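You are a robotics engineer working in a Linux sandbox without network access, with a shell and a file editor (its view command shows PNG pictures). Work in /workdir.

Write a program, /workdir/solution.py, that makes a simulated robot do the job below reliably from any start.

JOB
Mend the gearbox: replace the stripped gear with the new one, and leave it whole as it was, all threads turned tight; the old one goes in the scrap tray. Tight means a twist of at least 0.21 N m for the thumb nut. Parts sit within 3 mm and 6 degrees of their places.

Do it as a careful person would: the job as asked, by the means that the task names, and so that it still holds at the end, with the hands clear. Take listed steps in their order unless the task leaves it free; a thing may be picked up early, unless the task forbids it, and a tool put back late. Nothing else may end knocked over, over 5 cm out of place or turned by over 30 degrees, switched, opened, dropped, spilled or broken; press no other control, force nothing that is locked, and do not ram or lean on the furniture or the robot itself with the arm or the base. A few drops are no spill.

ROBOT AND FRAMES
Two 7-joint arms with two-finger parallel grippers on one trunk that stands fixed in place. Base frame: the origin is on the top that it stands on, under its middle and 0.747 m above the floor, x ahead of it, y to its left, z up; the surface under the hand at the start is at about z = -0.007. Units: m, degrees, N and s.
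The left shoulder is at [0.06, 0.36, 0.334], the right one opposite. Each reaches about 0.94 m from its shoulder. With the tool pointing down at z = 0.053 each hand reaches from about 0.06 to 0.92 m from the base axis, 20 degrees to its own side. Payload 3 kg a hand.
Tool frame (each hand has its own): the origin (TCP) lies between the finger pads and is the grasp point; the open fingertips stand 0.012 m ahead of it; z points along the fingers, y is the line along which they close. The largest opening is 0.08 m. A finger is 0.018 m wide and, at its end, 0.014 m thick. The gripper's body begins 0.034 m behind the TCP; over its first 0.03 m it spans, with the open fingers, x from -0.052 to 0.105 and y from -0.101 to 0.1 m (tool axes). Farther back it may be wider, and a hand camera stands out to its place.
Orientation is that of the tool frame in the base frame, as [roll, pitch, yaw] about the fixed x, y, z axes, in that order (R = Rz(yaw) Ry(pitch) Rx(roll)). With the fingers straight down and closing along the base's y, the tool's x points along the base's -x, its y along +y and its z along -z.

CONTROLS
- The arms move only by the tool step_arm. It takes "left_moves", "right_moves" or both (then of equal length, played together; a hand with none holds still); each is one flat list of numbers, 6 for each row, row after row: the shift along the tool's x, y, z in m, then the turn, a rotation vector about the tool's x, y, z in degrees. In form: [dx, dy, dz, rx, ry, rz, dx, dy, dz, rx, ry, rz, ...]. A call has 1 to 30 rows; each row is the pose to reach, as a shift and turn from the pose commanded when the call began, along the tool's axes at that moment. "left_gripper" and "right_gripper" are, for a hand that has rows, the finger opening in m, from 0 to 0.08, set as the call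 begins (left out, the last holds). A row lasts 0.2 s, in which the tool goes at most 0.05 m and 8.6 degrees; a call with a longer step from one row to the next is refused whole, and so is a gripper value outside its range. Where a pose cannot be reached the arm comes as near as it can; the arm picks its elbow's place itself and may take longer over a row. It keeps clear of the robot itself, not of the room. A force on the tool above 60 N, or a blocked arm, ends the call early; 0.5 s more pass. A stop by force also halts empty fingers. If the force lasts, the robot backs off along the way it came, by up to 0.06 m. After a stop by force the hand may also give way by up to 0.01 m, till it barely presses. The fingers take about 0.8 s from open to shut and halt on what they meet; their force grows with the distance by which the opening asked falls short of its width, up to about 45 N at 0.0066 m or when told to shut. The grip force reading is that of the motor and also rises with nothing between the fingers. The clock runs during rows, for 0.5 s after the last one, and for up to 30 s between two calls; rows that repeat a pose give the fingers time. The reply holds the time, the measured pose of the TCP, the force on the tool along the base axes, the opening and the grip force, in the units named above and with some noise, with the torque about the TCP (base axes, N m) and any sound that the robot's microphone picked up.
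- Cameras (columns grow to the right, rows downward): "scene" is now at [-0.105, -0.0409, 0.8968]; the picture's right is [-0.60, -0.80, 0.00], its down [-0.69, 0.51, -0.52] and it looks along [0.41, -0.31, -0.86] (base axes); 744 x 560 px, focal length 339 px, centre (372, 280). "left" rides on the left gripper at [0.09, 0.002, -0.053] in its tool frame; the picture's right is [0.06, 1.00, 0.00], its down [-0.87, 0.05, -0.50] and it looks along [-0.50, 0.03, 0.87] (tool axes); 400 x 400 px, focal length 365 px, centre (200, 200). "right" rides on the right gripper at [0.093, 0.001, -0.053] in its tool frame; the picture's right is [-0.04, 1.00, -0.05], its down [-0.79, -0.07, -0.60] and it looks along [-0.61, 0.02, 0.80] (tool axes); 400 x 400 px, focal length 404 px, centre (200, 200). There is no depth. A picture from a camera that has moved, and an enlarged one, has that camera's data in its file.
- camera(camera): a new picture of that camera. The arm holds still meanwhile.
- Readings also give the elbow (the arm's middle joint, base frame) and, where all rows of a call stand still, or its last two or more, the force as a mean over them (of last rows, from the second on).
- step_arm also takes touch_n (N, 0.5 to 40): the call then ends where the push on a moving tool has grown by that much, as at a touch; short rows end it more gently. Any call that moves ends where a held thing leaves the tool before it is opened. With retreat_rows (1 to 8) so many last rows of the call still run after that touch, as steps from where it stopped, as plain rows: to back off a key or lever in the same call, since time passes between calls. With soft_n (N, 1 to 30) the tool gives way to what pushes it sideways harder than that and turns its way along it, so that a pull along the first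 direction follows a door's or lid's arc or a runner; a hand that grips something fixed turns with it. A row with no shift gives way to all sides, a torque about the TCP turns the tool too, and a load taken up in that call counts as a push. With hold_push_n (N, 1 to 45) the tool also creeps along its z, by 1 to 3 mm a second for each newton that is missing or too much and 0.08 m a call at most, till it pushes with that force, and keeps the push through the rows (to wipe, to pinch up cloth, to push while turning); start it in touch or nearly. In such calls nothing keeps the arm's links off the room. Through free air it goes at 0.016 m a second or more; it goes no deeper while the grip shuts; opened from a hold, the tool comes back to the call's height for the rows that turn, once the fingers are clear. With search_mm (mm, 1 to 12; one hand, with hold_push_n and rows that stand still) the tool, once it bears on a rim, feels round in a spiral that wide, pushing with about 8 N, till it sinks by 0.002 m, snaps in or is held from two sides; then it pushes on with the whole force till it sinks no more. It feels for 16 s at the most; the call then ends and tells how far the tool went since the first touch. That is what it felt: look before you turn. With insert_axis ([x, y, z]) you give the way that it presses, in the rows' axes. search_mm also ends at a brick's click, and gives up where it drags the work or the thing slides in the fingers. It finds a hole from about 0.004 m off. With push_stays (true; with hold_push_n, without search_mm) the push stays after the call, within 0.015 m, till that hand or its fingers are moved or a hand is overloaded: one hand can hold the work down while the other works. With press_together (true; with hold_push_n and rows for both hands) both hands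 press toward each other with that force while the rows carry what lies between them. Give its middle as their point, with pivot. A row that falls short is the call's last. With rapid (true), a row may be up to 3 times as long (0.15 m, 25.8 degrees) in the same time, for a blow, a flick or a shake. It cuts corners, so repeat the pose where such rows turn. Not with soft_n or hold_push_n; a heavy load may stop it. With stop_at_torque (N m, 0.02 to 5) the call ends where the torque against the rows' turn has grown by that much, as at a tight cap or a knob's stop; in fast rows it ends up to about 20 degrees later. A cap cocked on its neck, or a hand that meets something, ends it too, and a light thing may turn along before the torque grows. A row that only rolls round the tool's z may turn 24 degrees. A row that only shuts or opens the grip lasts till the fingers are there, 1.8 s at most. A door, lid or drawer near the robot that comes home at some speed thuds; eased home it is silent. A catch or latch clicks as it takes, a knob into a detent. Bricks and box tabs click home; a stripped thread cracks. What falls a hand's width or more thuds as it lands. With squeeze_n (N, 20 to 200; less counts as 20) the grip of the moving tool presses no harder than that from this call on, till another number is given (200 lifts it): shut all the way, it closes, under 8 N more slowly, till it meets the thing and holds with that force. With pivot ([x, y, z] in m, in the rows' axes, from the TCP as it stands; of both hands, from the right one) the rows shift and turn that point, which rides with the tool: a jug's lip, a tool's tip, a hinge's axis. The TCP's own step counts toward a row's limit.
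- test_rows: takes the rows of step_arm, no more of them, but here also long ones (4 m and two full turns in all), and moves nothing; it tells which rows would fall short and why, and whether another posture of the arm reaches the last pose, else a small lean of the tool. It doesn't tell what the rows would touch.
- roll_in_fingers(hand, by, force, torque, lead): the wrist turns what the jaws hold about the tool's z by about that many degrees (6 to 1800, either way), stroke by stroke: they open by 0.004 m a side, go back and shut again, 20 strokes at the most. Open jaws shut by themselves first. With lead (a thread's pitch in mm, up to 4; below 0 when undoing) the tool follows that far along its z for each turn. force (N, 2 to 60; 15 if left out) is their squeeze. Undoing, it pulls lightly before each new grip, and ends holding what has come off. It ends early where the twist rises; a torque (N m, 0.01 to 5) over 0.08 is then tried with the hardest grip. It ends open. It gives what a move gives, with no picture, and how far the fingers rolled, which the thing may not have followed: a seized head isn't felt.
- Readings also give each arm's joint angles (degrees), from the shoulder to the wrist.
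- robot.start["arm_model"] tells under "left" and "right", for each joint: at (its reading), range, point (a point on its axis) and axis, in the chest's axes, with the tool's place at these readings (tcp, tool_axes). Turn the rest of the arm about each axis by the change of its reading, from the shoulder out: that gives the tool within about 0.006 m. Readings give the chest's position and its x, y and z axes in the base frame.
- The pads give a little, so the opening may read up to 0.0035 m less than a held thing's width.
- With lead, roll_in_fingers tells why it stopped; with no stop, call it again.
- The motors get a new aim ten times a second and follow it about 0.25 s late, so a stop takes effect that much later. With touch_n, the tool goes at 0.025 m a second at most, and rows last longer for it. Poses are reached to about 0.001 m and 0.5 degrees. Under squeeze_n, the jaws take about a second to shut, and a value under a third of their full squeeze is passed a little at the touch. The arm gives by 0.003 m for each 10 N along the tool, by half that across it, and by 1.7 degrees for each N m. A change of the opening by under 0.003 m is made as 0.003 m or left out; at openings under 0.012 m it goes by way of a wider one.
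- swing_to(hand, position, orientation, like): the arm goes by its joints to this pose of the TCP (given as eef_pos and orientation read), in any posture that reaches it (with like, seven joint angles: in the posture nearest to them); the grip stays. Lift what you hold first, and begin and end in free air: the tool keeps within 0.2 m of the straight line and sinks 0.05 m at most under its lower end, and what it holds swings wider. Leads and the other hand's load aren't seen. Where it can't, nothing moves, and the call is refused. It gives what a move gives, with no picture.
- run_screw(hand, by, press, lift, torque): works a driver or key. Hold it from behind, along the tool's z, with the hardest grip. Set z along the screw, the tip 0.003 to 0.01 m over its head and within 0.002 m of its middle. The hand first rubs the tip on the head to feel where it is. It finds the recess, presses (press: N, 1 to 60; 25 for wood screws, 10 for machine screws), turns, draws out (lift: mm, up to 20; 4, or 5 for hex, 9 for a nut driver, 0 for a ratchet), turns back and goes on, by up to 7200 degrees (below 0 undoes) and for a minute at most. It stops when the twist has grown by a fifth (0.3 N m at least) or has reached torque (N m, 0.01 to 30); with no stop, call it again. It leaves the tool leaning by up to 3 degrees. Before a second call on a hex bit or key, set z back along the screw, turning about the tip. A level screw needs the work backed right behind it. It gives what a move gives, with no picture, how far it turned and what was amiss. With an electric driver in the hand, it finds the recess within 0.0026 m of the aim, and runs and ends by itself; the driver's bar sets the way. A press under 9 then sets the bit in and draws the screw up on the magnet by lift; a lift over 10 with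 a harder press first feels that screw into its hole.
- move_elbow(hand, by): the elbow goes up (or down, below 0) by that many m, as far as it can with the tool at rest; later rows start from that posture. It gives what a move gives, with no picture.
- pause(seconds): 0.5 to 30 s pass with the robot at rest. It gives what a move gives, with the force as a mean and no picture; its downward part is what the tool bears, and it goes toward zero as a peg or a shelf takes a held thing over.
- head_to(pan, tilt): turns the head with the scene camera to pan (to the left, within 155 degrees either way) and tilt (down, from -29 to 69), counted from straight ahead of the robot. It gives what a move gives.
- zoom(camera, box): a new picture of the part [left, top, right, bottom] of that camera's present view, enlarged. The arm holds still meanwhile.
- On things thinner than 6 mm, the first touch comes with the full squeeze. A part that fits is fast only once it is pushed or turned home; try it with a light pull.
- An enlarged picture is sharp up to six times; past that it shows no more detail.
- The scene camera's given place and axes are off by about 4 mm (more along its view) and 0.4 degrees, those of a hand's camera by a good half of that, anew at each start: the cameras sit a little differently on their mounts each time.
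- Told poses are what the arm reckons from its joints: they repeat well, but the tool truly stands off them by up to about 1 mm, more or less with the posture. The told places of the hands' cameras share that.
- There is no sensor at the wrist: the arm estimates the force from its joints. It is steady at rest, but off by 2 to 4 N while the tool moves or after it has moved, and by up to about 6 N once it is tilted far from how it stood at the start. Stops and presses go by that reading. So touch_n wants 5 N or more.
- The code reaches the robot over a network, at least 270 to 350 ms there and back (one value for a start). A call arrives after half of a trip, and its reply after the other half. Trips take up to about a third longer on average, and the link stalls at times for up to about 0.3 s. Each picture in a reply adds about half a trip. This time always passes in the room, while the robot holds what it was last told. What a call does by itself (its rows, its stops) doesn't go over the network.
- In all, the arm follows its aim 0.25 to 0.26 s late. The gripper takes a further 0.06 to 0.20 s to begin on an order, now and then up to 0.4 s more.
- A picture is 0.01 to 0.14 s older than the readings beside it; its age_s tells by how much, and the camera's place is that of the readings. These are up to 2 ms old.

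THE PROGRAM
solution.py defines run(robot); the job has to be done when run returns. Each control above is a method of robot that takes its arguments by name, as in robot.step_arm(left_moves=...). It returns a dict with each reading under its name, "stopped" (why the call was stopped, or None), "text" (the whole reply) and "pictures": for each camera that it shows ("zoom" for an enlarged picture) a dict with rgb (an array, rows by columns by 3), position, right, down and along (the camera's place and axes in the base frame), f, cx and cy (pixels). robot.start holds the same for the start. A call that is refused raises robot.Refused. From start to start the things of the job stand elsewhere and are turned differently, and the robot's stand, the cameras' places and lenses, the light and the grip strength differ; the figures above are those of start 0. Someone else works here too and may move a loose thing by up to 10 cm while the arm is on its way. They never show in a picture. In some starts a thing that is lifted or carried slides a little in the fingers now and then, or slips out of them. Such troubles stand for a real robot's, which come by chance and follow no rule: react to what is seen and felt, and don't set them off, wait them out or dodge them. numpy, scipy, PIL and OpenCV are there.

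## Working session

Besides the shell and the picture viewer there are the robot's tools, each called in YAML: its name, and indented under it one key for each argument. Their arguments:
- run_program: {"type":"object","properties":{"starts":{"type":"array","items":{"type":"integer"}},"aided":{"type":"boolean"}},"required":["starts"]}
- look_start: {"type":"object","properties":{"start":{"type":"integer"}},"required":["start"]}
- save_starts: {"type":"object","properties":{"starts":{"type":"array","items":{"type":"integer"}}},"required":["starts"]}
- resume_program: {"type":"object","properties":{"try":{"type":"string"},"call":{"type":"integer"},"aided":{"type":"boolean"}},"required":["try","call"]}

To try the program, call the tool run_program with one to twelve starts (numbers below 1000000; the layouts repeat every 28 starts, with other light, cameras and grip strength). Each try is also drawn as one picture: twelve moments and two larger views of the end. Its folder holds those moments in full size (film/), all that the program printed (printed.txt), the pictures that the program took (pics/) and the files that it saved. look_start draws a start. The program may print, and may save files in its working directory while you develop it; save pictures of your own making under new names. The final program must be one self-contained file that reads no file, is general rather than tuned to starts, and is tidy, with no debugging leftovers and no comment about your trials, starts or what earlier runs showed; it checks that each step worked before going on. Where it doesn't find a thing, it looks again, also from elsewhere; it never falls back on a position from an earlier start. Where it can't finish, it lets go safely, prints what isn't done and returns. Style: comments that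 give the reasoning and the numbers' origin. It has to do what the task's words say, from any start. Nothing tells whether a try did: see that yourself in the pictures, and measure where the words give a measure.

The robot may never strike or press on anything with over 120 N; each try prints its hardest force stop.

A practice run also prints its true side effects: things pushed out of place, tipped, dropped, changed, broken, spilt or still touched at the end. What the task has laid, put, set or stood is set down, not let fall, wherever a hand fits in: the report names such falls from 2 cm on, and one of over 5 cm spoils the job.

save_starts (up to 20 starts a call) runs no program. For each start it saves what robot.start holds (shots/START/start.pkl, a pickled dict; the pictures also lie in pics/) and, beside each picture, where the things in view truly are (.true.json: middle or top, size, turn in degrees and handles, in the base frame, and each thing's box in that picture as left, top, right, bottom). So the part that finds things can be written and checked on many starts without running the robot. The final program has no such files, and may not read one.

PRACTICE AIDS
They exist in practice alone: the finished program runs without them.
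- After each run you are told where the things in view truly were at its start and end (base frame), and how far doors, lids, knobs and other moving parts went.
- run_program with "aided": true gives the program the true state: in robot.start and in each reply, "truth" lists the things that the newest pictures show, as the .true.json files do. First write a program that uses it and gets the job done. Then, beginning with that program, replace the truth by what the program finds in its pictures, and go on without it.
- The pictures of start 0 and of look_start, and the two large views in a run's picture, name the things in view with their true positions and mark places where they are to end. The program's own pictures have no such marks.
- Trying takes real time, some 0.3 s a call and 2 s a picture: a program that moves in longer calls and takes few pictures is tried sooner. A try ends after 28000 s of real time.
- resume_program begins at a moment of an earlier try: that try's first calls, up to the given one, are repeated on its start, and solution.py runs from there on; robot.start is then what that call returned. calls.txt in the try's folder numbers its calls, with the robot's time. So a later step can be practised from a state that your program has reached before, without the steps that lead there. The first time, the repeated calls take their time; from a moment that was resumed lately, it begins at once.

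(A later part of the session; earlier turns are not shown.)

```bash
cd /workdir && cat src/hand.py
```

```text
# ---------------------------------------------------------------- finding and handling things

def hand_points(opening):
    """Points on the hand, in the tool frame: fingers, body, camera and the wrist above."""
    fingers = [[x, side * (opening / 2 + y), z] for side in (-1, 1) for x in (-0.009, 0.009)
               for y, z in ((0, 0.012), (0.014, 0.012), (0.018, -0.008), (0.028, -0.025))]
    body = [[x, y, -0.034] for x in np.linspace(-0.052, 0.035, 7) for y in np.linspace(-0.101, 0.101, 15)]
    camera = [[x, y, z] for x, z in ((0.05, -0.034), (0.07, -0.034), (0.09, -0.034), (0.105, -0.034), (0.125, -0.07))
              for y in (-0.025, 0, 0.025)]
    return np.r_[fingers, body, camera, level(oblong(0.04, 0.101), -0.09), level(circle(0.08), -0.13)]


OPEN_HAND = hand_points(0.05)
WORKS = [level(oblong(0.05, 0.027), 0.055), level(oblong(0.091, 0.015), 0.083),  # the gears, the bridge, the nuts
         level(circle(0.016, -STUD_X), 0.098), level(circle(0.016, STUD_X), 0.098)]
FOOTPRINT = Shape(0.01).mark(oblong(0.095, 0.047), 0).edges[:, 0]


class Thing:
    """A thing of the job: its drawing, its outline and height, and the turn after which
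    it looks the same."""

    def __init__(self, name, shape, outline, height, period):
        self.name, self.shape, self.height, self.period = name, shape, height, period
        self.corners = np.r_[level(outline, 0), level(outline, height)]
        self.radius = length(outline).max()
        self.pose = None
        self.fell = False  # so that it may lie any way up

    def hull(self, pose=None):
        return (pose or self.pose).to_base(self.corners)


class Part(Thing):
    """A part of the gearbox, with its seat (x, z) there. The jaws take it where it is
    `width` across, with the fingertips `foot` above its underside."""

    def __init__(self, *looks, seat, width, foot, fitted=True):
        super().__init__(*looks)
        self.seat, self.width, self.foot, self.fitted = seat, width, foot, fitted
        self.slack = 0.0  # how far a nut is up its thread
        self.flats = None  # how the flats of a nut that bears stand to the gearbox
        self.tight = False


Hold = namedtuple("Hold", "p R")  # a held part's place and axes in the tool frame


class Handler:
    """Knows where things are, and moves one hand among them."""

    TILTS = (0, 10, -10, 15, 20, -20, 25, 30, 35, 40, 45, 50, 55, 60)
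    CARRY = 0.032  # over the table: clear of a part or tray that someone has moved
    SURE = 0.36  # a drawing's likeness on its thing is 0.45 or more, on anything else about 0.2

    def __init__(self, robot):
        self.robot = robot
        readings = dict(robot.start)
        self.arms = [Arm(robot, side, readings) for side in ("right", "left")]
        self.table = Table()
        self.box = Thing("gearbox", WHOLE, oblong(0.095, 0.045), HOUSING_TOP, 360)
        self.tray = Thing("tray", TRAY, oblong(0.055, 0.055), TRAY_RIM, 90)
        self.nuts = [Part("thumb nut", NUT, circle(0.015, 0, 12), 0.016, 30,
                          seat=(x, NUT_SEAT), width=0.029, foot=0.0045) for x in (-STUD_X, STUD_X)]
        self.bridge = Part("bridge", BRIDGE, oblong(0.09, 0.013), 0.012, 360,
                           seat=(0, BRIDGE_SEAT), width=0.026, foot=0.002)
        self.old_gear, self.new_gear = [
            Part(name, GEAR, circle(0.0275, 0, 12), 0.022, TOOTH, seat=(SHAFT_X, GEAR_SEAT), width=0.02,
                 foot=0.011, fitted=fitted) for name, fitted in (("stripped gear", True), ("new gear", False))]
        self.parts = [*self.nuts, self.bridge, self.old_gear, self.new_gear]
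        self.held = self.held_width = self.hold = self.hold_seen = self.squeeze = None
        self.unreached = []
        self.leeway = dict(z=0.005)  # in what a picture tells, until the camera's mount is measured

    # ---- room to move

    def loose_things(self):
        things = [self.tray, self.box] + [part for part in self.parts if not part.fitted and part is not self.held]
        return [thing for thing in things if thing.pose]

    def heights(self, *ignored):
        """A map of the height that the hand has to stay above."""
        heights = self.table.heights(self.arms)
        for arm in self.arms:
            if arm is not self.arm:
                heights[length(self.table.cells - arm.shoulder[:2]) < 0.16] = 0.4  # its shoulder
        for thing in self.loose_things():
            if thing not in ignored:
                hulls = [thing.hull()]
                if thing is self.box:
                    hulls += [thing.pose.to_base(top) for top in WORKS]
                for hull in hulls:
                    under = self.table.patch(hull, 0.001)
                    heights[under] = np.maximum(heights[under], hull[:, 2].max())
                if thing is self.tray:
                    floor = thing.pose.to_base(level(oblong(0.043, 0.043), TRAY_FLOOR))
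                    heights[self.table.patch(floor)] = floor[0, 2]
        return heights

    def moving_points(self, opening=None):
        points = hand_points(opening or self.arm.opening)
        if self.held:
            load = self.held.pose.size * np.r_[self.held.corners, self.held.shape.edges[::4, 0]]
            points = np.r_[points, load @ self.hold.R.T + self.hold.p]
        return points

    def overlap(self, heights, points, p, R):
        """By how much the hand would have to rise to be clear."""
        points = np.r_[points @ R.T + p, self.arm.wrist(p, R) + 0.075 * BALL]
        return np.max(heights[self.table.index(points)] - points[:, 2])

    def allows(self, heights, points, p, heading, tilt, gap=0.0):
        R = tool_axes(heading, tilt)
        return (self.arm.reaches(p, R) and self.overlap(heights, points, p, R) <= -gap
                and not any(length(p - q) < 0.05 and np.trace(R.T @ Q) > 2.95 for q, Q in self.unreached))

    def headings(self, p):
        return [self.arm.heading_for(p, roll) for roll in sorted(range(-180, 180, 15), key=abs)]

    def go(self, p, heading, tilt, grip=None):
        """Takes the hand to a stance, 2 cm over whatever is in the way. A load is thus
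        carried low, and gently."""
        arm, heights = self.arm, self.heights()
        points = self.moving_points(max(grip or 0, arm.opening))
        start = arm.stance()
        poses = arm.arc(start, (p, heading, tilt))
        if length((p - start[0])[:2]) > 0.01 or abs(wrap(heading - start[1])) + abs(tilt - start[2]) > 10:
            needed = [q[2] + self.overlap(heights, points, q, R) + 0.02 for q, R in poses]
            floors = [min(start[0][2], p[2]) if self.held else q[2] for q, _ in poses]
            levels = np.maximum(ndimage.maximum_filter1d(needed, 3), floors)
            poses = [(at(q, z), R) for (q, R), z in zip(poses, levels)] + poses[-1:]
        try:
            arm.follow(poses, grip, 0.026 if self.held else 0.045)
        except Trouble:
            self.check_grip()
            self.unreached.append(poses[-1])
            arm.ease()
            raise
        self.check_grip()
        arm.ease()
        self.check_grip()

    def rise(self, by):
        self.arm.line(self.arm.aim_p + by * UP, step=0.015)
        self.arm.resync()

    # ---- looking

    def picture(self, of_load=False):
        arm = self.arm
        reply = self.robot.camera(camera=arm.side)
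        arm.readings.update(reply)
        view = View(reply["pictures"][arm.side], arm.R, arm.mount)
        cover_fingers(view, arm)
        if self.held and not of_load:
            view.cover(self.held.hull(self.held_pose(self.hold)))
        return view

    def viewpoint(self, point, distance, heading, tilt):
        return point - tool_axes(heading, tilt) @ (self.arm.eye + distance * self.arm.gaze), heading, tilt

    def look_at(self, point, distance, headings=None, tilts=(0, 20, 35, 50)):
        """A picture of the point from the first stance that the arm can take, or None."""
        heights, points = self.heights(), self.moving_points(0.08)
        stances = (self.viewpoint(point, scale * distance, heading, tilt)
                   for scale, tilt, heading in product((1, 1.3), tilts, headings or self.headings(point)))
        for stance in islice((stance for stance in stances if self.allows(heights, points, *stance, gap=0.015)), 3):
            with suppress(OutOfReach):
                self.go(*stance, grip=None if self.held else 0.08)
                return self.picture()
        return None

    def ways_to_lie(self, thing):
        """Poses that a thing may be in after a fall or a move, the likeliest first."""
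        flat = thing.pose._replace(z=self.table.z, pitch=0.0, roll=0.0)
        yaws = {NUT: (0, 15), GEAR: np.arange(4) * TOOTH / 4, TRAY: range(0, 90, 3)}.get(thing.shape, range(-90, 90, 3))
        yield turned(flat, yaws)
        if thing in self.parts:
            for z in (flat.z, flat.z + HOUSING_TOP * self.box.pose.size):
                if z > flat.z:
                    yield turned(flat._replace(z=z), yaws)
                yield turned(flat._replace(z=z + thing.height * flat.size, roll=180), yaws)
                if thing is not self.bridge:
                    yield turned(flat._replace(z=z + 0.96 * thing.radius * flat.size, roll=90), range(0, 360, 12))

    def seek(self, thing, view, centre, reach):
        """The likeliest pose of a thing in this view, with its likeness."""
        self.table.cover_leaflets(view)
        step = max(1.8 / view.zoom(centre), thing.radius / 25)
        spots = grid(centre, reach, step)
        spots = spots[self.table.top[self.table.index(spots)]]
        for other in self.parts:
            if other is not thing and other is not self.held and other.shape is thing.shape:
                view.cover(other.hull(self.seat(other) if other.fitted else other.pose))
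        if thing.shape is GEAR and (kinds := self.table.colours(view)):
            white = share(kinds["pale"], view, spots, 0.018, self.table.z + 0.009) > 0.4
            spots = spots[white == (thing is self.new_gear)]  # the stripped one is brown
        x, y, _ = abs((level(spots, 0) - self.box.pose.p) @ self.box.pose.R).T
        on_box = (x < 0.095) & (y < 0.045) & (thing is not self.box)
        best = (0.0, thing.pose)
        for poses in self.ways_to_lie(thing):
            high = poses[0].z > self.table.z + 0.03
            free = on_box & (y > 0.02) if high else ~on_box  # on the housing, there is room only beside the works
            guesses = [pose for _, pose in search(thing.shape, poses, spots[free], step, view, 4)]
            doubt = doubts(0.004, 8, **(dict(z=0.005, pitch=12, roll=12) if high else self.leeway))
            score, pose = best_fit(thing.shape, guesses, [view], doubt, max(step, 0.002))
            if score > best[0] + 0.03:
                best = score, pose
        return best

    def refine(self, thing, view):
        """Puts a thing's pose right if the view shows it close to where it is thought to be."""
        pose, step = thing.pose, max(0.001, thing.radius / 30)
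        yaws = {NUT: (0, 10, 20), GEAR: np.arange(4) * TOOTH / 4}.get(thing.shape, (-6, -3, 0, 3, 6))
        guesses = [pose] + [guess for _, guess in search(
            thing.shape, turned(pose, yaws), grid(pose.xy, 0.015, step), step, view, 2)]
        score, pose = best_fit(thing.shape, guesses, [view], doubts(0.004, 8, **self.leeway), max(step, 0.002))
        # In the hand's shadow few edges show; they will do if they are just where they were.
        seen = score > self.SURE or score > 0.75 * self.SURE and length(pose.p - thing.pose.p) < 0.002
        if seen:
            thing.pose = pose
        return seen

    def find(self, thing):
        """Looks closely where a thing was; failing that, ever farther around."""
        near = 0.13 + 1.1 * thing.radius
        last = thing.pose
        centre = at(last.xy, self.table.z)
        view = not thing.fell and self.look_at(last.on(0, thing.height).p, near)
        if view and self.refine(thing, view):
            return
        around = [centre + at(distance * unit(angle), 0) for distance, count in ((0.13, 5), (0.3, 9))
                  for angle in np.arange(count) * 360 / count]
        low = self.table.top & (self.table.heights(self.arms) < self.table.z + 0.1)
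        for point in [centre] + [point for point in around if point[0] > 0.1 and low[self.table.index(point)]]:
            view = self.look_at(point, 0.3, tilts=(25, 35, 50, 0))
            score, pose = self.seek(thing, view, point, 0.22) if view else (0, None)
            if score > 0.8 * self.SURE:
                thing.pose = pose
                if self.confirm(thing, view, near):
                    thing.fell = False
                    return
                thing.pose = last
        raise Trouble(f"the {thing.name} is nowhere to be seen")

    def confirm(self, thing, first, distance):
        """Checks a find from a second place; two views also tell its height and lean."""
        second = self.look_at(thing.pose.on(0, thing.height).p, distance)
        if second is None:
            return False
        if thing not in self.parts:
            return self.refine(thing, second)
        guesses = [twin for pose in (thing.pose, self.seek(thing, second, thing.pose.p, 0.03)[1])
                   for twin in turned(pose, (0, 180) if thing is self.bridge else (0,))]
        score, pose = best_fit(thing.shape, guesses, [first, second], doubts(0.004, 8, z=0.004, pitch=8, roll=8), 0.003)
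        bottom = thing.hull(pose)[:, 2].min()
        floors = [z for z in (self.table.z, self.box.pose.on(0, HOUSING_TOP).z) if -0.008 < bottom - z < 0.0025]
        if floors and abs(wrap(pose.lean, 180)) < 8:
            # Both faces look much alike; it is the heights of the rims that tell which way up it lies.
            flat = pose._replace(z=floors[0], pitch=0.0, roll=0.0)
            ways = [flat, flat._replace(z=flat.on(0, thing.height).z, roll=180)]
            pose = best_fit(thing.shape, ways, [first, second], doubts(0.002, 5), 0.002)[1]
            pose = fit(thing.shape, pose, [second], doubts(0.002, 5), 0.002)
        elif pose.lean < 6:
            pose = fit(thing.shape, pose._replace(pitch=0.0, roll=0.0), [second], doubts(0.002, 5), 0.002)
        thing.pose = pose
        return score > self.SURE

    def look_round(self, *left_out):
        """Finds the loose things anew: a falling part, or someone else, may have moved them."""
        for thing in self.loose_things():
            if thing not in left_out:
                self.find(thing)

    # ---- holding

    def seat(self, part):
        return self.box.pose.on(*part.seat)

    def grip_point(self, part, pose, tilt):
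        """The TCP's place, such that the fingertips' lowest corner is at the part's `foot`."""
        tips = np.abs(unit(tilt)) @ [0.012, 0.009]
        if pose.lean < 45:
            return pose.on(0, part.foot).p + tips * UP
        middle = pose.on(0, 0.008 if part.shape is NUT else 0.0045).p
        return at(middle, max(middle[2] - 0.006, self.table.z + 0.002) + tips)

    def grip_width(self, part):
        by_rim = part.shape is GEAR and part.pose.lean >= 45
        return part.pose.size * (2 * part.radius if by_rim else part.width)

    def grasp(self, part, tilts=TILTS):
        """The least tilted stance that takes a loose part with room for the hand, or None."""
        pose = part.pose
        heights, points = self.heights(part), hand_points(self.grip_width(part) + 0.012)
        headings = self.headings(pose.p)
        if part is self.bridge:
            headings = sorted((pose.yaw, pose.yaw + 180), key=lambda heading: abs(wrap(heading - headings[0])))
        elif pose.lean > 160:
            tilts = sorted(tilts)  # to have most of a quarter turn left for setting it right
        elif pose.lean > 12:
            headings = [bearing(pose.R[:, 2]), bearing(-pose.R[:, 2])]
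        for tilt, heading in product(tilts, headings):
            stance = self.grip_point(part, pose, tilt), heading, tilt
            if self.allows(heights, points, *stance):
                return stance
        return None

    def reach_down(self, p):
        """The last few centimetres, stopping if the fingers land on something."""
        if self.arm.line(p, step=0.0035, touch_n=9):
            high = self.arm.p[2] - p[2]
            self.rise(0.002)
            if high > 0.003:
                raise Trouble("the fingers met something on the way down")

    def close_on(self, part):
        self.arm.jaws(0)
        self.squeeze = float(self.arm.reading("grasp_force"))
        if abs(self.arm.opening - self.grip_width(part)) > 0.005:
            raise Trouble(f"the jaws did not close on the {part.name}")

    def hold_of(self, pose):
        return Hold(self.arm.R.T @ (pose.p - self.arm.p), self.arm.R.T @ pose.R)

    def held_pose(self, hold):
        return self.held.pose.moved(self.arm.p + self.arm.R @ hold.p).with_axes(self.arm.R @ hold.R)

    def take_hold(self, part):
        """Notes how a part sits in the shut jaws, which have centred it between them."""
        p, R = self.hold_of(part.pose)
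        self.held, self.hold, self.held_width = part, Hold(p * [1, 0, 1], R), self.arm.opening
        pose = self.held_pose(self.hold)
        guesses = turned(pose, (0,) if part is self.bridge else np.arange(3) * part.period / 3)
        self.hold_seen = self.hold_of(best_fit(
            part.shape, guesses, [self.picture(of_load=True)], doubts(0.001, 4, z=0.001), 0.002)[1])

    def follow_slide(self, view):
        """Sees whether the part has slid in the fingers. Only the change from the last look
        counts, so that the errors of so flat a view drop out. A slide straight down is the
        likeliest change; any other has to fit clearly better."""
        shape, before = self.held.shape, self.hold_seen
        pose = self.held_pose(before)
        sunk = [pose.moved(pose.p - drop * UP) for drop in np.arange(-0.002, 0.011, 0.002)]
        tipped = [self.held_pose(Hold(turn("y", pitch) @ before.p + [x, 0, z], turn("y", pitch) @ before.R))
                  for x, z in [(0, 0), *circle(0.004, 0, 4)] for pitch in (0, -10, 10)]
        best = likeness(shape, pose, [view])
        for guesses, doubt, margin in ((sunk, dict(z=0.003), 0.02),
                                       (tipped, doubts(0.003, 5, z=0.003, pitch=6, roll=6), 0.12)):
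            score, seen = best_fit(shape, guesses, [view], doubt, 0.002)
            if score > max(best + margin, 0.8 * self.SURE):
                best, pose = score, seen
        now = self.hold_seen = self.hold_of(pose)
        self.hold = Hold(self.hold.p + now.p - before.p, now.R @ before.R.T @ self.hold.R)

    def check_grip(self):
        if self.held and (self.arm.opening < self.held_width - 0.006
                          or "left the tool" in (self.arm.readings["stopped"] or "")):
            part, self.held = self.held, None
            part.pose, part.fell = part.pose.moved(at(self.arm.p, self.table.z), pitch=0.0, roll=0.0), True
            raise Trouble(f"the {part.name} slipped out of the fingers")

    def level_tilt(self):
        """The hand's tilt at which the held part is level."""
        tilt = bearing([-self.hold.R[2, 2], self.hold.R[0, 2]])
        return 0.0 if abs(tilt) < 1.5 else wrap(tilt - 60) + 60

    def stance_for(self, p, heading, tilt):
        """The stance that has the held part at p."""
        return p - tool_axes(heading, tilt) @ self.hold.p, heading, tilt

    def pick(self, part, tilts=TILTS):
        """Takes up a loose part, with a last look from just above it."""
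        for _ in range(3):
            self.find(part)
            stance = self.grasp(part, tilts) or self.grasp(part)
            if stance is None:
                raise Trouble(f"there is no room to take the {part.name}")
            p, heading, tilt = stance
            self.go(p + 0.045 * UP, heading, tilt, grip=self.grip_width(part) + 0.012)
            if self.refine(part, self.picture()):
                p = self.grip_point(part, part.pose, tilt)
                self.arm.line(p + 0.025 * UP, step=0.01)
                self.reach_down(p)
                self.close_on(part)
                self.take_hold(part)
                self.rise(self.CARRY)
                return self.check_grip()
        raise Trouble(f"the {part.name} does not stay where it is seen")

    def set_down(self, p, heading, tilt, drop=0.0):
        """Lowers the held part till it bears, and lets go. False if it bore too early."""
        self.go(p + self.CARRY * UP, heading, tilt)
        # The arm is heavy: only at a crawl does it land softly.
        heights = np.r_[np.arange(self.CARRY - 0.003, 0.008, -0.003), np.arange(0.008, 0 if drop else -0.006, -0.0014)]
        self.arm.play([(p + height * UP, self.arm.aim_R) for height in heights], touch_n=6)
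        self.check_grip()
        if self.arm.p[2] > p[2] + 0.01:
            self.rise(0.02)
            self.check_grip()
            return False
        self.let_go()
        return True

    def let_go(self):
        part, pose = self.held, self.held_pose(self.hold)
        self.arm.jaws(self.held_width + 0.012)
        part.pose, part.fell = pose._replace(z=self.table.z, pitch=0.0, roll=0.0), pose.lean > 20
        self.held = None
        self.rise(0.04)

    def park(self, taken=False):
        """Sets the held part on the nearest bare spot where an upright hand can take it again."""
        part, arm, table = self.held, self.arm, self.table
        self.follow_slide(self.picture(of_load=True))
        tilt = np.clip(self.level_tilt(), -25, 68)
        for _ in range(3):
            heights, points = self.heights(), hand_points(self.held_width + 0.03)
            room = ndimage.distance_transform_edt(table.top & ~(taken | (heights > table.z))) * table.CELL
            spots = table.cells[::3, ::3][room[::3, ::3] > 0.04]
            cost = length(spots - arm.p[:2]) + 5 * np.maximum(0.085 - room[table.index(spots)], 0)
            for spot in spots[np.argsort(cost)]:
                stance = 0.33 < arm.radius(spot) < 0.68 and self.parking_stance(spot, tilt, heights, points, room)
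                if stance:
                    break
            else:
                break
            if self.set_down(*stance):
                return
            table.bare &= length(table.cells - spot) > part.radius
        raise Trouble(f"there is no room to lay the {part.name} down")

    def parking_stance(self, spot, tilt, heights, points, room):
        load = self.moving_points()[len(points):]
        for heading in sorted(self.headings(spot), key=lambda heading: abs(wrap(heading - self.arm.stance()[1]))):
            R = tool_axes(heading, tilt)
            p = at(spot, self.table.z - (load @ R[2]).min())
            # Steeply tilted, the hand's back is down before the part is.
            drop = max(self.table.z + 0.001 - p[2] - (points @ R[2]).min(), 0) if abs(tilt) > 20 else 0.0
            if (room[self.table.index(load @ R.T + p)].min() > 0.025
                    and abs(self.arm.roll_for(p, heading) - self.arm.mid_roll) < 110
                    and self.allows(heights, points, p + (drop + 0.003) * UP, heading, tilt)
                    and self.allows(heights, points, at(p, self.table.z + 0.014), heading, 0)):
                return p + drop * UP, heading, tilt, drop
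        return None

    def pick_upright(self, part):
        """Ends with the part level in an upright hand. One that had to be taken askew, or
        lies on its edge or its back, goes by way of a free spot."""
        for _ in range(6):
            if self.held is not part:
                self.pick(part)
            if abs(self.level_tilt()) < 8 and part.pose.lean < 6:
                return
            self.park()
        raise Trouble(f"the {part.name} can't be set upright")
```

```bash
cd /workdir && cat src/sight.py src/parts.py src/table.py
```

```text
# ---------------------------------------------------------------- pictures and shapes

def circle(radius, x=0.0, corners=24, phase=0.0):
    return radius * unit(phase + np.arange(corners) * 360 / corners) + [x, 0]


def oblong(half_x, half_y):
    return np.array([[1, -1], [1, 1], [-1, 1], [-1, -1]]) * [half_x, half_y]


def level(xy, z):
    return np.c_[xy, np.broadcast_to(z, len(xy))]


def grid(centre, reach, step):
    line = np.arange(-round(reach / step), round(reach / step) + 1) * step
    points = np.stack(np.meshgrid(line, line), axis=-1).reshape(-1, 2)
    return points[length(points) <= reach + step / 2] + centre[:2]


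@lru_cache(1000)
def axes_of(roll, pitch, yaw):
    return turn("xyz", [roll, pitch, yaw])


class Pose(namedtuple("Pose", "x y z yaw size pitch roll", defaults=(0.0, 0.0))):
    """Where the middle of a thing's underside is; size scales its drawing."""

    @property
    def p(self):
        return np.array(self[:3])

    @property
    def xy(self):
        return np.array(self[:2])

    @property
    def R(self):
        return axes_of(self.roll, self.pitch, self.yaw)

    @property
    def lean(self):
        return np.degrees(np.arccos(np.clip(self.R[2, 2], -1, 1)))

    def to_base(self, points):
        return self.size * np.asarray(points) @ self.R.T + self.p

    def moved(self, p, **others):
        return self._replace(**dict(zip("xyz", p)), **others)

    def with_axes(self, R):
        pitch = np.degrees(np.arcsin(np.clip(-R[2, 0], -1, 1)))
        return self._replace(yaw=bearing(R[:, 0]), pitch=pitch, roll=bearing(R[2, ::-1]))

    def on(self, x, z):
        """The pose of a part that sits at this place of the drawing."""
        return self.moved(self.to_base([x, 0, z]))


class Shape:
    """A thing's drawing: points along its edges, and the convex solids that can hide them."""

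    def __init__(self, spacing=0.002):
        self.spacing, self.solids = spacing, []
        self.edges = np.zeros((0, 4, 3))  # point, direction, normals of the faces that meet there
        self.crease = np.zeros(0, bool)  # an edge that is no crease shows only in outline

    def edge(self, a, b, face, other_face, crease=True):
        n = max(1, round(length(b - a) / self.spacing))
        rows = [[a + (b - a) * (i + 0.5) / n, (b - a) / length(b - a), face, other_face] for i in range(n)]
        self.edges = np.concatenate([self.edges, rows])
        self.crease = np.r_[self.crease, [crease] * n]

    def mark(self, outline, z, face=UP):
        corners = level(outline, z)
        for a, b in zip(corners, np.roll(corners, -1, axis=0)):
            self.edge(a, b, face, face)
        return self

    def prism(self, outline, low, high, drawn=True):
        ends = np.roll(outline, -1, axis=0)
        sides = np.cross(level(ends - outline, 0), UP)
        sides /= length(sides)[:, None]
        self.solids.append((np.r_[sides, [UP, -UP]], np.r_[np.sum(sides[:, :2] * outline, axis=1), high, -low]))
        for i in range(len(outline) if drawn else 0):
            self.edge(at(outline[i], high), at(ends[i], high), sides[i], UP)
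            self.edge(at(outline[i], low), at(ends[i], low), sides[i], -UP)
            self.edge(at(outline[i], low), at(outline[i], high), sides[i], sides[i - 1], len(outline) == 4)
        return self

    def add(self, part, x=0.0, z=0.0, drawn=True):
        shift = np.array([x, 0, z])
        if drawn:
            self.edges = np.concatenate([self.edges, part.edges + np.outer([1, 0, 0, 0], shift)])
            self.crease = np.r_[self.crease, part.crease]
        self.solids += [(normals, offsets + normals @ shift) for normals, offsets in part.solids]
        return self

    def hides(self, pose, points, eye):
        points, eye = [(q - pose.p) @ pose.R / pose.size for q in (points, eye)]
        hidden = np.zeros(len(points), bool)
        for normals, offsets in self.solids:
            outside = points @ normals.T - offsets + 0.0002  # shrunk, so as not to hide its own edges
            slope = (eye - points) @ normals.T + 1e-12
            enters = np.where(slope < 0, -outside / slope, 0).max(axis=1)
            leaves = np.where(slope > 0, -outside / slope, 1).min(axis=1)
            hidden |= enters < leaves
        return hidden

    def in_sight(self, pose, eye):
        """Points and directions, in the drawing, of the edges that show from there."""
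        ray = (eye - pose.p) @ pose.R / pose.size - self.edges[:, 0]
        facing = (np.einsum("nfk,nk->nf", self.edges[:, 2:], ray) > 0).sum(axis=1)
        edges = self.edges[np.where(self.crease, facing > 0, facing == 1)]
        edges = edges[~self.hides(pose, pose.to_base(edges[:, 0]), eye)]
        return edges[:, 0], edges[:, 1]


class View:
    """A picture and its camera. `mount` corrects the told place and axes of a hand
    camera, in the axes `tool` of its hand."""

    def __init__(self, picture, tool=np.eye(3), mount=np.zeros(6)):
        self.told_eye = np.array(picture["position"])
        self.told_axes = np.array([picture[name] for name in ("right", "down", "along")])
        self.f, self.middle = picture["f"], np.array([picture["cx"], picture["cy"]]) - 0.5
        self.tool = tool
        self.remount(mount)
        self.rgb = cv2.GaussianBlur(np.float32(picture["rgb"]), (0, 0), 0.8)
        self.open = np.zeros(self.rgb.shape[:2], np.float32)
        self.open[3:-3, 3:-3] = 1
        # Slopes count against the brightness around them, so that shade doesn't matter;
        # the 25 grey levels keep the grain down in the dark.
        around = cv2.GaussianBlur(self.rgb, (0, 0), 4) + 25
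        self.slopes = [cv2.Sobel(self.rgb, -1, *way) / 8 / around for way in ((1, 0), (0, 1))]

    def remount(self, mount):
        self.eye = self.told_eye + self.tool @ mount[:3]
        self.axes = self.told_axes @ Rotation.from_rotvec(self.tool @ mount[3:], degrees=True).as_matrix().T

    def pixels(self, points):
        local = (points - self.eye) @ self.axes.T
        return self.middle + self.f * local[..., :2] / np.maximum(local[..., 2:], 0.01)

    def zoom(self, point):
        """Pixels to the metre at this point."""
        return self.f / max((point - self.eye) @ self.axes[2], 0.02)

    def cover(self, corners):
        """Strikes out the part of the picture behind these points' hull."""
        cv2.fillConvexPoly(self.open, cv2.convexHull(np.int32(self.pixels(corners))), 0)

    def shows(self, points):
        return sample(self.open, self.pixels(points)) > 0.5

    def grain(self, blur):
        """Cosine and sine of twice the edges' direction, fading where there is no edge."""
        gx, gy = self.slopes
        xx, yy, xy = [cv2.GaussianBlur((a * b).sum(axis=2), (0, 0), blur) for a, b in ((gx, gx), (gy, gy), (gx, gy))]
        return np.dstack([xx - yy, 2 * xy]) * (self.open / (xx + yy + FAINT ** 2 / max(blur, 1)))[..., None]


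FAINT = 0.05  # a slope per pixel between that of wood grain and that of a real edge


def sample(image, pixels):
    flat = np.float32(pixels).reshape(-1, 2)
    block = np.resize(flat, (len(flat) // 1024 + 1, 1024, 2))  # remap takes no long rows
    values = cv2.remap(image, block, None, cv2.INTER_LINEAR)
    return values.reshape(-1, *image.shape[2:])[:len(flat)].reshape(pixels.shape[:-1] + image.shape[2:])


def outline(shape, pose, view):
    """The edges that face a view: their points in the drawing, pixels and normals there."""
    points, ways = shape.in_sight(pose, view.eye)
    pixels = view.pixels(pose.to_base(points))
    along = view.pixels(pose.to_base(points + 1e-4 * ways)) - pixels
    return points, pixels, along[:, ::-1] * [1, -1] / (length(along)[:, None] + 1e-12)


def nearest_edges(view, pixels, normals, reach):
    """How far along each normal the likeliest edge lies, and how clear it is (0 to 1)."""
    steps = np.arange(-np.ceil(reach) - 1, np.ceil(reach) + 2)
    line = pixels[:, None] + steps[:, None] * normals[:, None]
    gx, gy = [sample(slope, line) for slope in view.slopes]
    nx, ny = normals.T[:, :, None, None]
    across, along = length(gx * nx + gy * ny), length(gx * ny - gy * nx)
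    before, here, after = across[:, :-2], across[:, 1:-1], across[:, 2:]
    clear = here ** 2 / (here ** 2 + 3 * along[:, 1:-1] ** 2 + FAINT ** 2) * ((here >= before) & (here > after))
    best = np.arange(len(pixels)), np.argmax(clear * np.exp(-(steps[1:-1] / reach) ** 2), axis=1)
    bend = np.minimum(before[best] - 2 * here[best] + after[best], -1e-9)
    return steps[1:-1][best[1]] + np.clip((before[best] - after[best]) / bend / 2, -0.5, 0.5), clear[best]


def match(shape, pose, view, reach):
    points, pixels, normals = outline(shape, pose, view)
    shown = sample(view.open, pixels) > 0.5
    reach = np.clip(reach * view.zoom(pose.p), 1.5, 25)
    offsets, clear = nearest_edges(view, pixels[shown], normals[shown], reach)
    return points[shown], pixels[shown], normals[shown], offsets, clear, reach


def likeness(shape, pose, views):
    """The share of a drawing's edges that the pictures show where the pose puts them."""
    found, wanted = 0.0, 1e-9
    for view in views:
        *_, offsets, clear, reach = match(shape, pose, view, 0.001)
        found += np.sum(clear * np.exp(-(offsets / reach / 0.7) ** 2))
        wanted += len(clear)
    return found / max(wanted, 0.4 * len(shape.in_sight(pose, views[-1].eye)[0]))


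def fit(shape, pose, views, doubt, reach=0.004, mount=None):
    """Moves a drawing onto the edges in the pictures. `doubt` names the pose's free
    numbers and how far off each may be. A camera's `mount` is fitted along, in place."""
    spread = np.r_[list(doubt.values()), [] if mount is None else [0.004] * 3 + [0.25] * 3]
    prior = np.r_[[getattr(pose, name) for name in doubt], np.zeros(len(spread) - len(doubt))]
    x = np.r_[np.zeros(len(doubt)), [] if mount is None else mount] / spread

    def adopt(x):
        values = prior + x * spread
        if mount is not None:
            mount[:] = values[len(doubt):]
            for view in views:
                view.remount(mount)
        return pose._replace(**dict(zip(doubt, values)))

    def shifts(x, matches):
        now = adopt(x)
        return np.concatenate([np.sum((view.pixels(now.to_base(points)) - pixels) * normals, axis=1)
                               for view, (points, pixels, normals, *_) in zip(views, matches)])

    for reach in np.r_[np.geomspace(reach, 0.001, 6), 0.001]:
        matches = [match(shape, adopt(x), view, reach) for view in views]
        offsets, clear = [np.concatenate([m[i] for m in matches]) for i in (3, 4)]
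        scatter = np.concatenate([np.full(len(m[0]), m[5] / 2.5) for m in matches])
        J = np.transpose([shifts(x + 0.01 * e, matches) / 0.01 for e in np.eye(len(x))])
        step = np.zeros(len(x))
        for _ in range(4):
            # Points along one edge err together, so ten of them count as one.
            weights = 0.1 * clear / (1 + ((offsets - J @ step) / scatter) ** 2) ** 1.5
            step = np.linalg.solve(J.T * weights @ J + np.eye(len(x)), J.T @ (weights * offsets) - x)
        x += step
    return adopt(x)


def search(shape, poses, spots, step, view, count=3):
    """Tries a drawing in each of the poses on each of the spots, which lie `step` apart;
    gives the best few that are not on one another, each with its score."""
    spots = spots[view.shows(level(spots, poses[0].z))]
    if not len(spots):
        return []
    grain = view.grain(max(0.8, 0.5 * step * view.zoom(at(spots.mean(axis=0), poses[0].z))))
    scores = np.zeros((len(poses), len(spots)))
    # Over a patch a third of the camera's height wide, the same edges face the camera.
    patches = np.unique(np.round(spots / (view.eye[2] - poses[0].z) * 3), axis=0, return_inverse=True)[1].ravel()
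    for patch in range(patches.max() + 1):
        here = spots[patches == patch]
        for i, pose in enumerate(poses):
            pose = pose.moved(here.mean(axis=0))
            points, _, normals = outline(shape, pose, view)
            some = np.linspace(0, len(points) - 1, min(len(points), 90)).astype(int)
            pixels = view.pixels(pose.to_base(points[some]) + level(here - pose.xy, 0)[:, None])
            wanted = unit(2 * bearing(normals[some].T))
            scores[i, patches == patch] = np.einsum("snk,nk->s", sample(grain, pixels), wanted) / len(some)
    found = []
    while len(found) < count and scores.max() > 0:
        i, j = np.unravel_index(scores.argmax(), scores.shape)
        found.append((scores[i, j], poses[i].moved(spots[j])))
        scores[:, length(spots - spots[j]) < 4 * step] = 0
    return found


# ---------------------------------------------------------------- the parts
# Drawings of the middle size, in metres, with heights from each thing's underside and
# x toward the big gear. The pictures give each thing's size as a factor on these.

STUD_X, STUD_TOP = 0.076, 0.094
SHAFT_X, SHAFT_TOP, STEP_X = 0.0212, 0.076, -0.0154
HOUSING_TOP, GEAR_SEAT, BRIDGE_SEAT, NUT_SEAT = 0.0342, 0.0453, 0.0685, 0.0809
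TOOTH = 360 / 26
TRAY_FLOOR, TRAY_RIM = 0.004, 0.027


def draw_housing():
    shape = Shape(0.004).prism(oblong(0.0947, 0.0447), 0, HOUSING_TOP)
    for x in (-STUD_X, STUD_X):
        shape.prism(circle(0.0068, x, 16), HOUSING_TOP, BRIDGE_SEAT)
        shape.prism(circle(0.004, x, 12), BRIDGE_SEAT, STUD_TOP - 0.002)  # less the pointed ends
    shape.prism(circle(0.008, SHAFT_X, 16), HOUSING_TOP, GEAR_SEAT)
    for x in (SHAFT_X, STEP_X):
        shape.prism(circle(0.003, x, 10), GEAR_SEAT, SHAFT_TOP - 0.003)
    for radius, top in ((0.0235, 0.045), (0.011, 0.056), (0.006, 0.066)):  # the black step gear
        shape.prism(circle(radius, STEP_X, 10), HOUSING_TOP, top, drawn=False)
    return shape


def draw_bridge():
    top = NUT_SEAT - BRIDGE_SEAT
    shape = Shape(0.003).prism(oblong(0.09, 0.0131), 0, top)
    for x, radius in ((-STUD_X, 0.0047), (STUD_X, 0.0047), (SHAFT_X, 0.0036), (STEP_X, 0.0036)):
        shape.mark(circle(radius, x, 14), top)
    return shape.mark(np.array([[0.0418, -0.007], [0.054, 0], [0.0418, 0.007]]), top)


def draw_gear():
    shape = Shape().prism(circle(0.0236, 0, 26), 0, 0.0078, drawn=False).prism(circle(0.01), 0.0078, 0.0213)
    shape.mark(circle(0.0032, 0, 16), 0.0213).mark(circle(0.0032, 0, 16), 0, -UP)
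    for angle in (np.arange(26) + 0.5) * TOOTH:
        R = turn("z", angle)
        for side, z, face in ((1, 0.0078, UP), (-1, 0.0078, UP), (1, 0, -UP), (-1, 0, -UP)):
            shape.edge(R @ [0.0236, side * 0.0017, z], R @ [0.0274, side * 0.001, z], face, face)
    return shape


def draw_nut():
    shape = Shape().prism(circle(0.0151, 0, 12), 0.005, 0.0156).prism(circle(0.009, 0, 16), 0, 0.005)
    return shape.mark(circle(0.0043, 0, 16), 0.0156).mark(circle(0.0043, 0, 16), 0, -UP)


def draw_tray():
    """All of one colour, it shows well only in outline."""
    shape = Shape(0.004)
    for angle in range(0, 360, 90):
        R = turn("z", angle)
        for half, z, face in ((0.055, TRAY_RIM, UP), (0.05, 0, -UP)):
            shape.edge(R @ [half, -0.045, z], R @ [half, 0.045, z], R @ [1, 0, -0.18], face, crease=False)
    return shape


def draw_leaflet():
    """A board that leans back, along x, from its lower edge."""
    shape = Shape(0.01)
    corners = np.array([[0, -1, 0], [0, 1, 0], [1, 1, 1], [1, -1, 1]]) * LEAFLET_CORNER
    for a, b in zip(corners, np.roll(corners, -1, axis=0)):
        shape.edge(a, b, UP, UP)
    return shape


LEAFLET_CORNER = np.array([0.152, 0.21, 0.264])
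HOUSING, BRIDGE, GEAR, NUT = draw_housing(), draw_bridge(), draw_gear(), draw_nut()
TRAY, LEAFLET = draw_tray(), draw_leaflet()
WHOLE = (Shape().add(HOUSING).prism(circle(0.027, SHAFT_X, 12), GEAR_SEAT, GEAR_SEAT + 0.008, drawn=False)
         .add(BRIDGE, 0, BRIDGE_SEAT).add(NUT, STUD_X, NUT_SEAT).add(NUT, -STUD_X, NUT_SEAT))


# ---------------------------------------------------------------- the table

BALL = Rotation.create_group("I").apply([0.6, 0.0, 0.8])


def cover_arm(view, arm):
    """Strikes an arm out of a picture of the scene: it is as white as paper."""
    bar = 0.075 * at(unit(arm.sense * arm.reading("joint angles")[0] + 90), 0)
    elbow, wrist = arm.reading("elbow"), arm.wrist(arm.p, arm.R)
    for a, b, radius in ((at(arm.shoulder, 0) - [0.05, 0, 0], arm.shoulder, 0.075),
                         (arm.shoulder - bar, arm.shoulder + bar, 0.065),
                         (arm.shoulder, elbow, 0.09), (elbow, wrist, 0.11), (wrist, arm.p + 0.07 * UP, 0.11)):
        view.cover(np.r_[a + radius * BALL, b + radius * BALL])


def cover_fingers(view, arm):
    for side in (-1, 1):
        corners = [[x * half, side * (arm.opening / 2 + y), z] for x in (-1, 1) for half, y, z in (
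            (0.011, -0.002, 0.014), (0.011, 0.017, 0.014), (0.013, -0.002, -0.04),
            (0.013, 0.034, -0.02), (0.013, 0.034, -0.04))]
        view.cover(corners @ arm.R.T + arm.p)


class Table:
    """Where the top has been seen bare, and the leaflets that stand on it."""

    CELL = 0.005
    CORNER = np.array([-0.2, -1.1])

    def __init__(self):
        self.z = -0.005  # the middle of its range, until the gearbox is measured
        self.cells = np.stack(np.mgrid[:230, :440], axis=-1) * self.CELL + self.CORNER
        self.bare = np.zeros(self.cells.shape[:2], bool)
        self.top = ~self.bare
        self.leaflets = []

    def index(self, xy):
        ij = np.round((xy[..., :2] - self.CORNER) / self.CELL).astype(int)
        return tuple(np.moveaxis(np.clip(ij, 0, np.array(self.bare.shape) - 1), -1, 0))

    def patch(self, corners, margin=0.0):
        """The cells under these points' hull."""
        corners = (corners[:, None, :2] + circle(margin + 1e-4, 0, 8)).reshape(-1, 2)
        hull = cv2.convexHull(np.int32((corners - self.CORNER)[:, ::-1] / self.CELL * 16))
        return cv2.fillConvexPoly(np.zeros(self.bare.shape, np.uint8), hull, 1, shift=4) > 0

    def heights(self, arms):
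        """How high the things stand that are no part of the job."""
        heights = np.where(self.bare | ~self.top, 0.0, 0.05)  # small things, or nothing seen
        heights[~self.top & (self.cells[..., 0] > 0.65)] = 0.5  # a wall may stand behind the table
        for pose in self.leaflets:
            depth, half, top = pose.size * LEAFLET_CORNER
            # Its foot runs on behind it by a third; 12 mm is the doubt in its place.
            under = self.patch(pose.to_base(LEAFLET.edges[:, 0] * [1.3, 1, 1]), 0.012)
            board = np.minimum(((self.cells - pose.xy) @ unit(pose.yaw) + 0.012) / depth, 1.03) * top
            heights[under] = np.maximum(board[under], 0)
        for arm in arms:
            plate = self.patch(oblong(0.135, 0.105) + arm.shoulder[:2] - [0.04, 0])
            heights[plate] = 0.012
            heights[length(self.cells - arm.shoulder[:2]) < 0.072] = 0.4
        heights[length(self.cells) < 0.08] = 0.4  # the head's mast
        return self.z + heights

    def colours(self, view):
        """Sorts pixels by how their tint differs from the wood's in the same picture,
        which takes out the camera's cast and most of the light."""
        red, green, blue = np.log(cv2.GaussianBlur(view.rgb, (0, 0), 0.8) + 4).transpose(2, 0, 1)
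        tints = np.dstack([red - blue, red - green, green])
        x, y = self.cells.transpose(2, 0, 1)
        points = level(self.cells[self.bare if self.bare.any() else (x > 0) & (x < 0.45) & (abs(y) < 0.3)], self.z)
        points = points[view.shows(points)]
        if len(points) < 50:
            return None
        wood = np.median(sample(tints, view.pixels(points)), axis=0)
        warmth, light = tints[..., 0] / wood[0], green - wood[2]
        redness = tints[..., 1] - wood[1] * np.clip(warmth, 0.6, 1.2)
        kinds = dict(wood=(warmth > 0.62) & (warmth < 1.6) & (abs(redness) < 0.13) & (light > -1.2),
                     pale=(warmth < 0.62) & (warmth > -0.2) & (light > -1.2) & (abs(tints[..., 1]) < 0.3),
                     paper=((warmth < 0.7) & (abs(tints[..., 1]) < 0.35)) * np.clip(2 + 2 * light, 0, 1),
                     lit=light > -0.55,
                     slate=(warmth < 0.4) & (light < 0.1),
                     yellow=(green - blue > 0.5) & (tints[..., 1] > -0.1),
                     red=(tints[..., 1] > wood[1] + 0.15) & (red > wood[1] + wood[2] - 1.6))
        return {name: np.float32(mask) * view.open for name, mask in kinds.items()}

    def note(self, view):
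        """Adds the wood that this view shows to what is known to be bare."""
        kinds = self.colours(view)
        if kinds:
            pixels = view.pixels(level(self.cells.reshape(-1, 2), self.z))
            wood = sample(kinds["wood"], pixels).reshape(self.bare.shape) > 0.5
            self.bare |= ndimage.binary_opening(wood, np.ones((3, 3))) & self.top

    def find_top(self, view):
        """The top is the hull of the well-lit wood: floor and doors are darker."""
        pixels = view.pixels(level(self.cells.reshape(-1, 2), self.z))
        kinds = self.colours(view)
        wood = sample(kinds["wood"] * kinds["lit"], pixels).reshape(self.bare.shape) > 0.5
        wood = ndimage.binary_opening(wood, np.ones((9, 9)))
        if not wood.any():
            raise Trouble("the table top is not to be seen")
        self.top = self.patch(self.cells[wood])

    def find_leaflets(self, view):
        """A leaflet has paper along the inside of its outline and none outside."""
        kinds = self.colours(view)
        paper = cv2.GaussianBlur(2 * kinds["paper"] - view.open, (0, 0), 1.5)
        spots = self.cells[::2, ::2].reshape(-1, 2)
        spots = spots[(share(kinds["paper"], view, spots, 0.02, self.z) > 0.2) | ~view.shows(level(spots, self.z))]
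        spots = spots[(spots[:, 0] > 0.15) & (length(spots) < 0.95)]
        middle = LEAFLET_CORNER * [0.5, 0, 0.5]
        rim = LEAFLET.edges[::3, 0] - middle
        guesses = []
        for yaw in range(-90, 180, 4):
            facing = spots[(spots - view.eye[:2]) @ unit(yaw) > -0.1]
            for size in (0.94, 1.0, 1.06) if len(facing) else ():
                pose = Pose(0, 0, self.z, yaw, size)
                inside, outside = [sample(paper, view.pixels(pose.to_base(middle + rim * scale) + level(facing, 0)[:, None]))
                                   for scale in (0.93, 1.08)]
                scores = np.mean(np.minimum(inside, -outside) + inside, axis=1)
                guesses += [(scores[i], pose.moved(facing[i])) for i in np.argsort(-scores)[:4] if scores[i] > 0.1]
        for _, guess in sorted(guesses, reverse=True)[:150]:
            if all(length(guess.to_base(middle) - known.to_base(middle)) > 0.3 for known in self.leaflets):
                pose = fit(LEAFLET, guess, [view], dict(x=0.02, y=0.02, yaw=4, size=0.04), 0.02)
                if likeness(LEAFLET, pose, [view]) > 0.45:
                    self.leaflets.append(pose)

    def cover_leaflets(self, view):
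        """Gearboxes are printed on them."""
        for pose in self.leaflets:
            corners = pose.to_base(LEAFLET.edges[:, 0])
            ahead = corners[(corners - view.eye) @ view.axes[2] > 0.02]
            if len(ahead):
                view.cover(ahead)


def share(mask, view, spots, radius, z):
    """How much of a ring round each spot has this colour."""
    return sample(mask, view.pixels(level(spots, z)[:, None] + level(circle(radius, 0, 12), 0))).mean(axis=1)


def doubts(shift, yaw, **others):
    return dict(x=shift, y=shift, yaw=yaw, **others)


def best_fit(shape, guesses, views, doubt, reach=0.004):
    """Fits from each guess; gives the best likeness and its pose."""
    poses = [fit(shape, guess, views, doubt, reach) for guess in guesses]
    return max(((likeness(shape, pose, views), pose) for pose in poses), default=(0.0, None))


def turned(pose, angles):
    return [pose._replace(yaw=pose.yaw + angle) for angle in angles]


def spot_things(table, view):
    """The likeliest gearbox, new gear and tray in a view of the table, with their likeness.
    Colour only picks the spots worth trying; the edges decide."""
    kinds = table.colours(view)
    if not kinds:
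        return {}
    z = table.z
    spots = grid(np.array([0.3, 0]), 1.0, 0.004)
    spots = spots[view.shows(level(spots, z)) & table.top[table.index(spots)]]
    slate = share(kinds["slate"], view, spots, 0.037, z + HOUSING_TOP)
    yellow = share(kinds["yellow"], view, spots, 0.008, z + NUT_SEAT)
    pale = share(kinds["pale"], view, spots, 0.018, z + 0.009) - share(kinds["pale"], view, spots, 0.04, z)
    red = share(kinds["red"], view, spots, 0.042, z + 0.015)
    found = {}
    finer = (spots[pale > 0.4][:, None] + grid(np.zeros(2), 0.00133, 0.00133)).reshape(-1, 2)  # for the teeth
    for name, shape, likely, step, yaws, twins in (
            ("gearbox", WHOLE, spots[(slate > 0.3) & (yellow > 0.8)], 0.004, range(0, 180, 4), (0, 180)),
            ("new gear", GEAR, finer, 0.0015, np.arange(4) * TOOTH / 4, (0,)),
            ("tray", TRAY, spots[red > 0.7], 0.004, range(0, 90, 6), (0,))):
        poses = [Pose(0, 0, z, yaw, size) for yaw in yaws for size in (0.94, 1.0, 1.06)]
        guesses = [twin for _, pose in search(shape, poses, likely, step, view) for twin in turned(pose, twins)]
        found[name] = best_fit(shape, guesses, [view], doubts(0.005, 5, size=0.04), step)
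    return found
```

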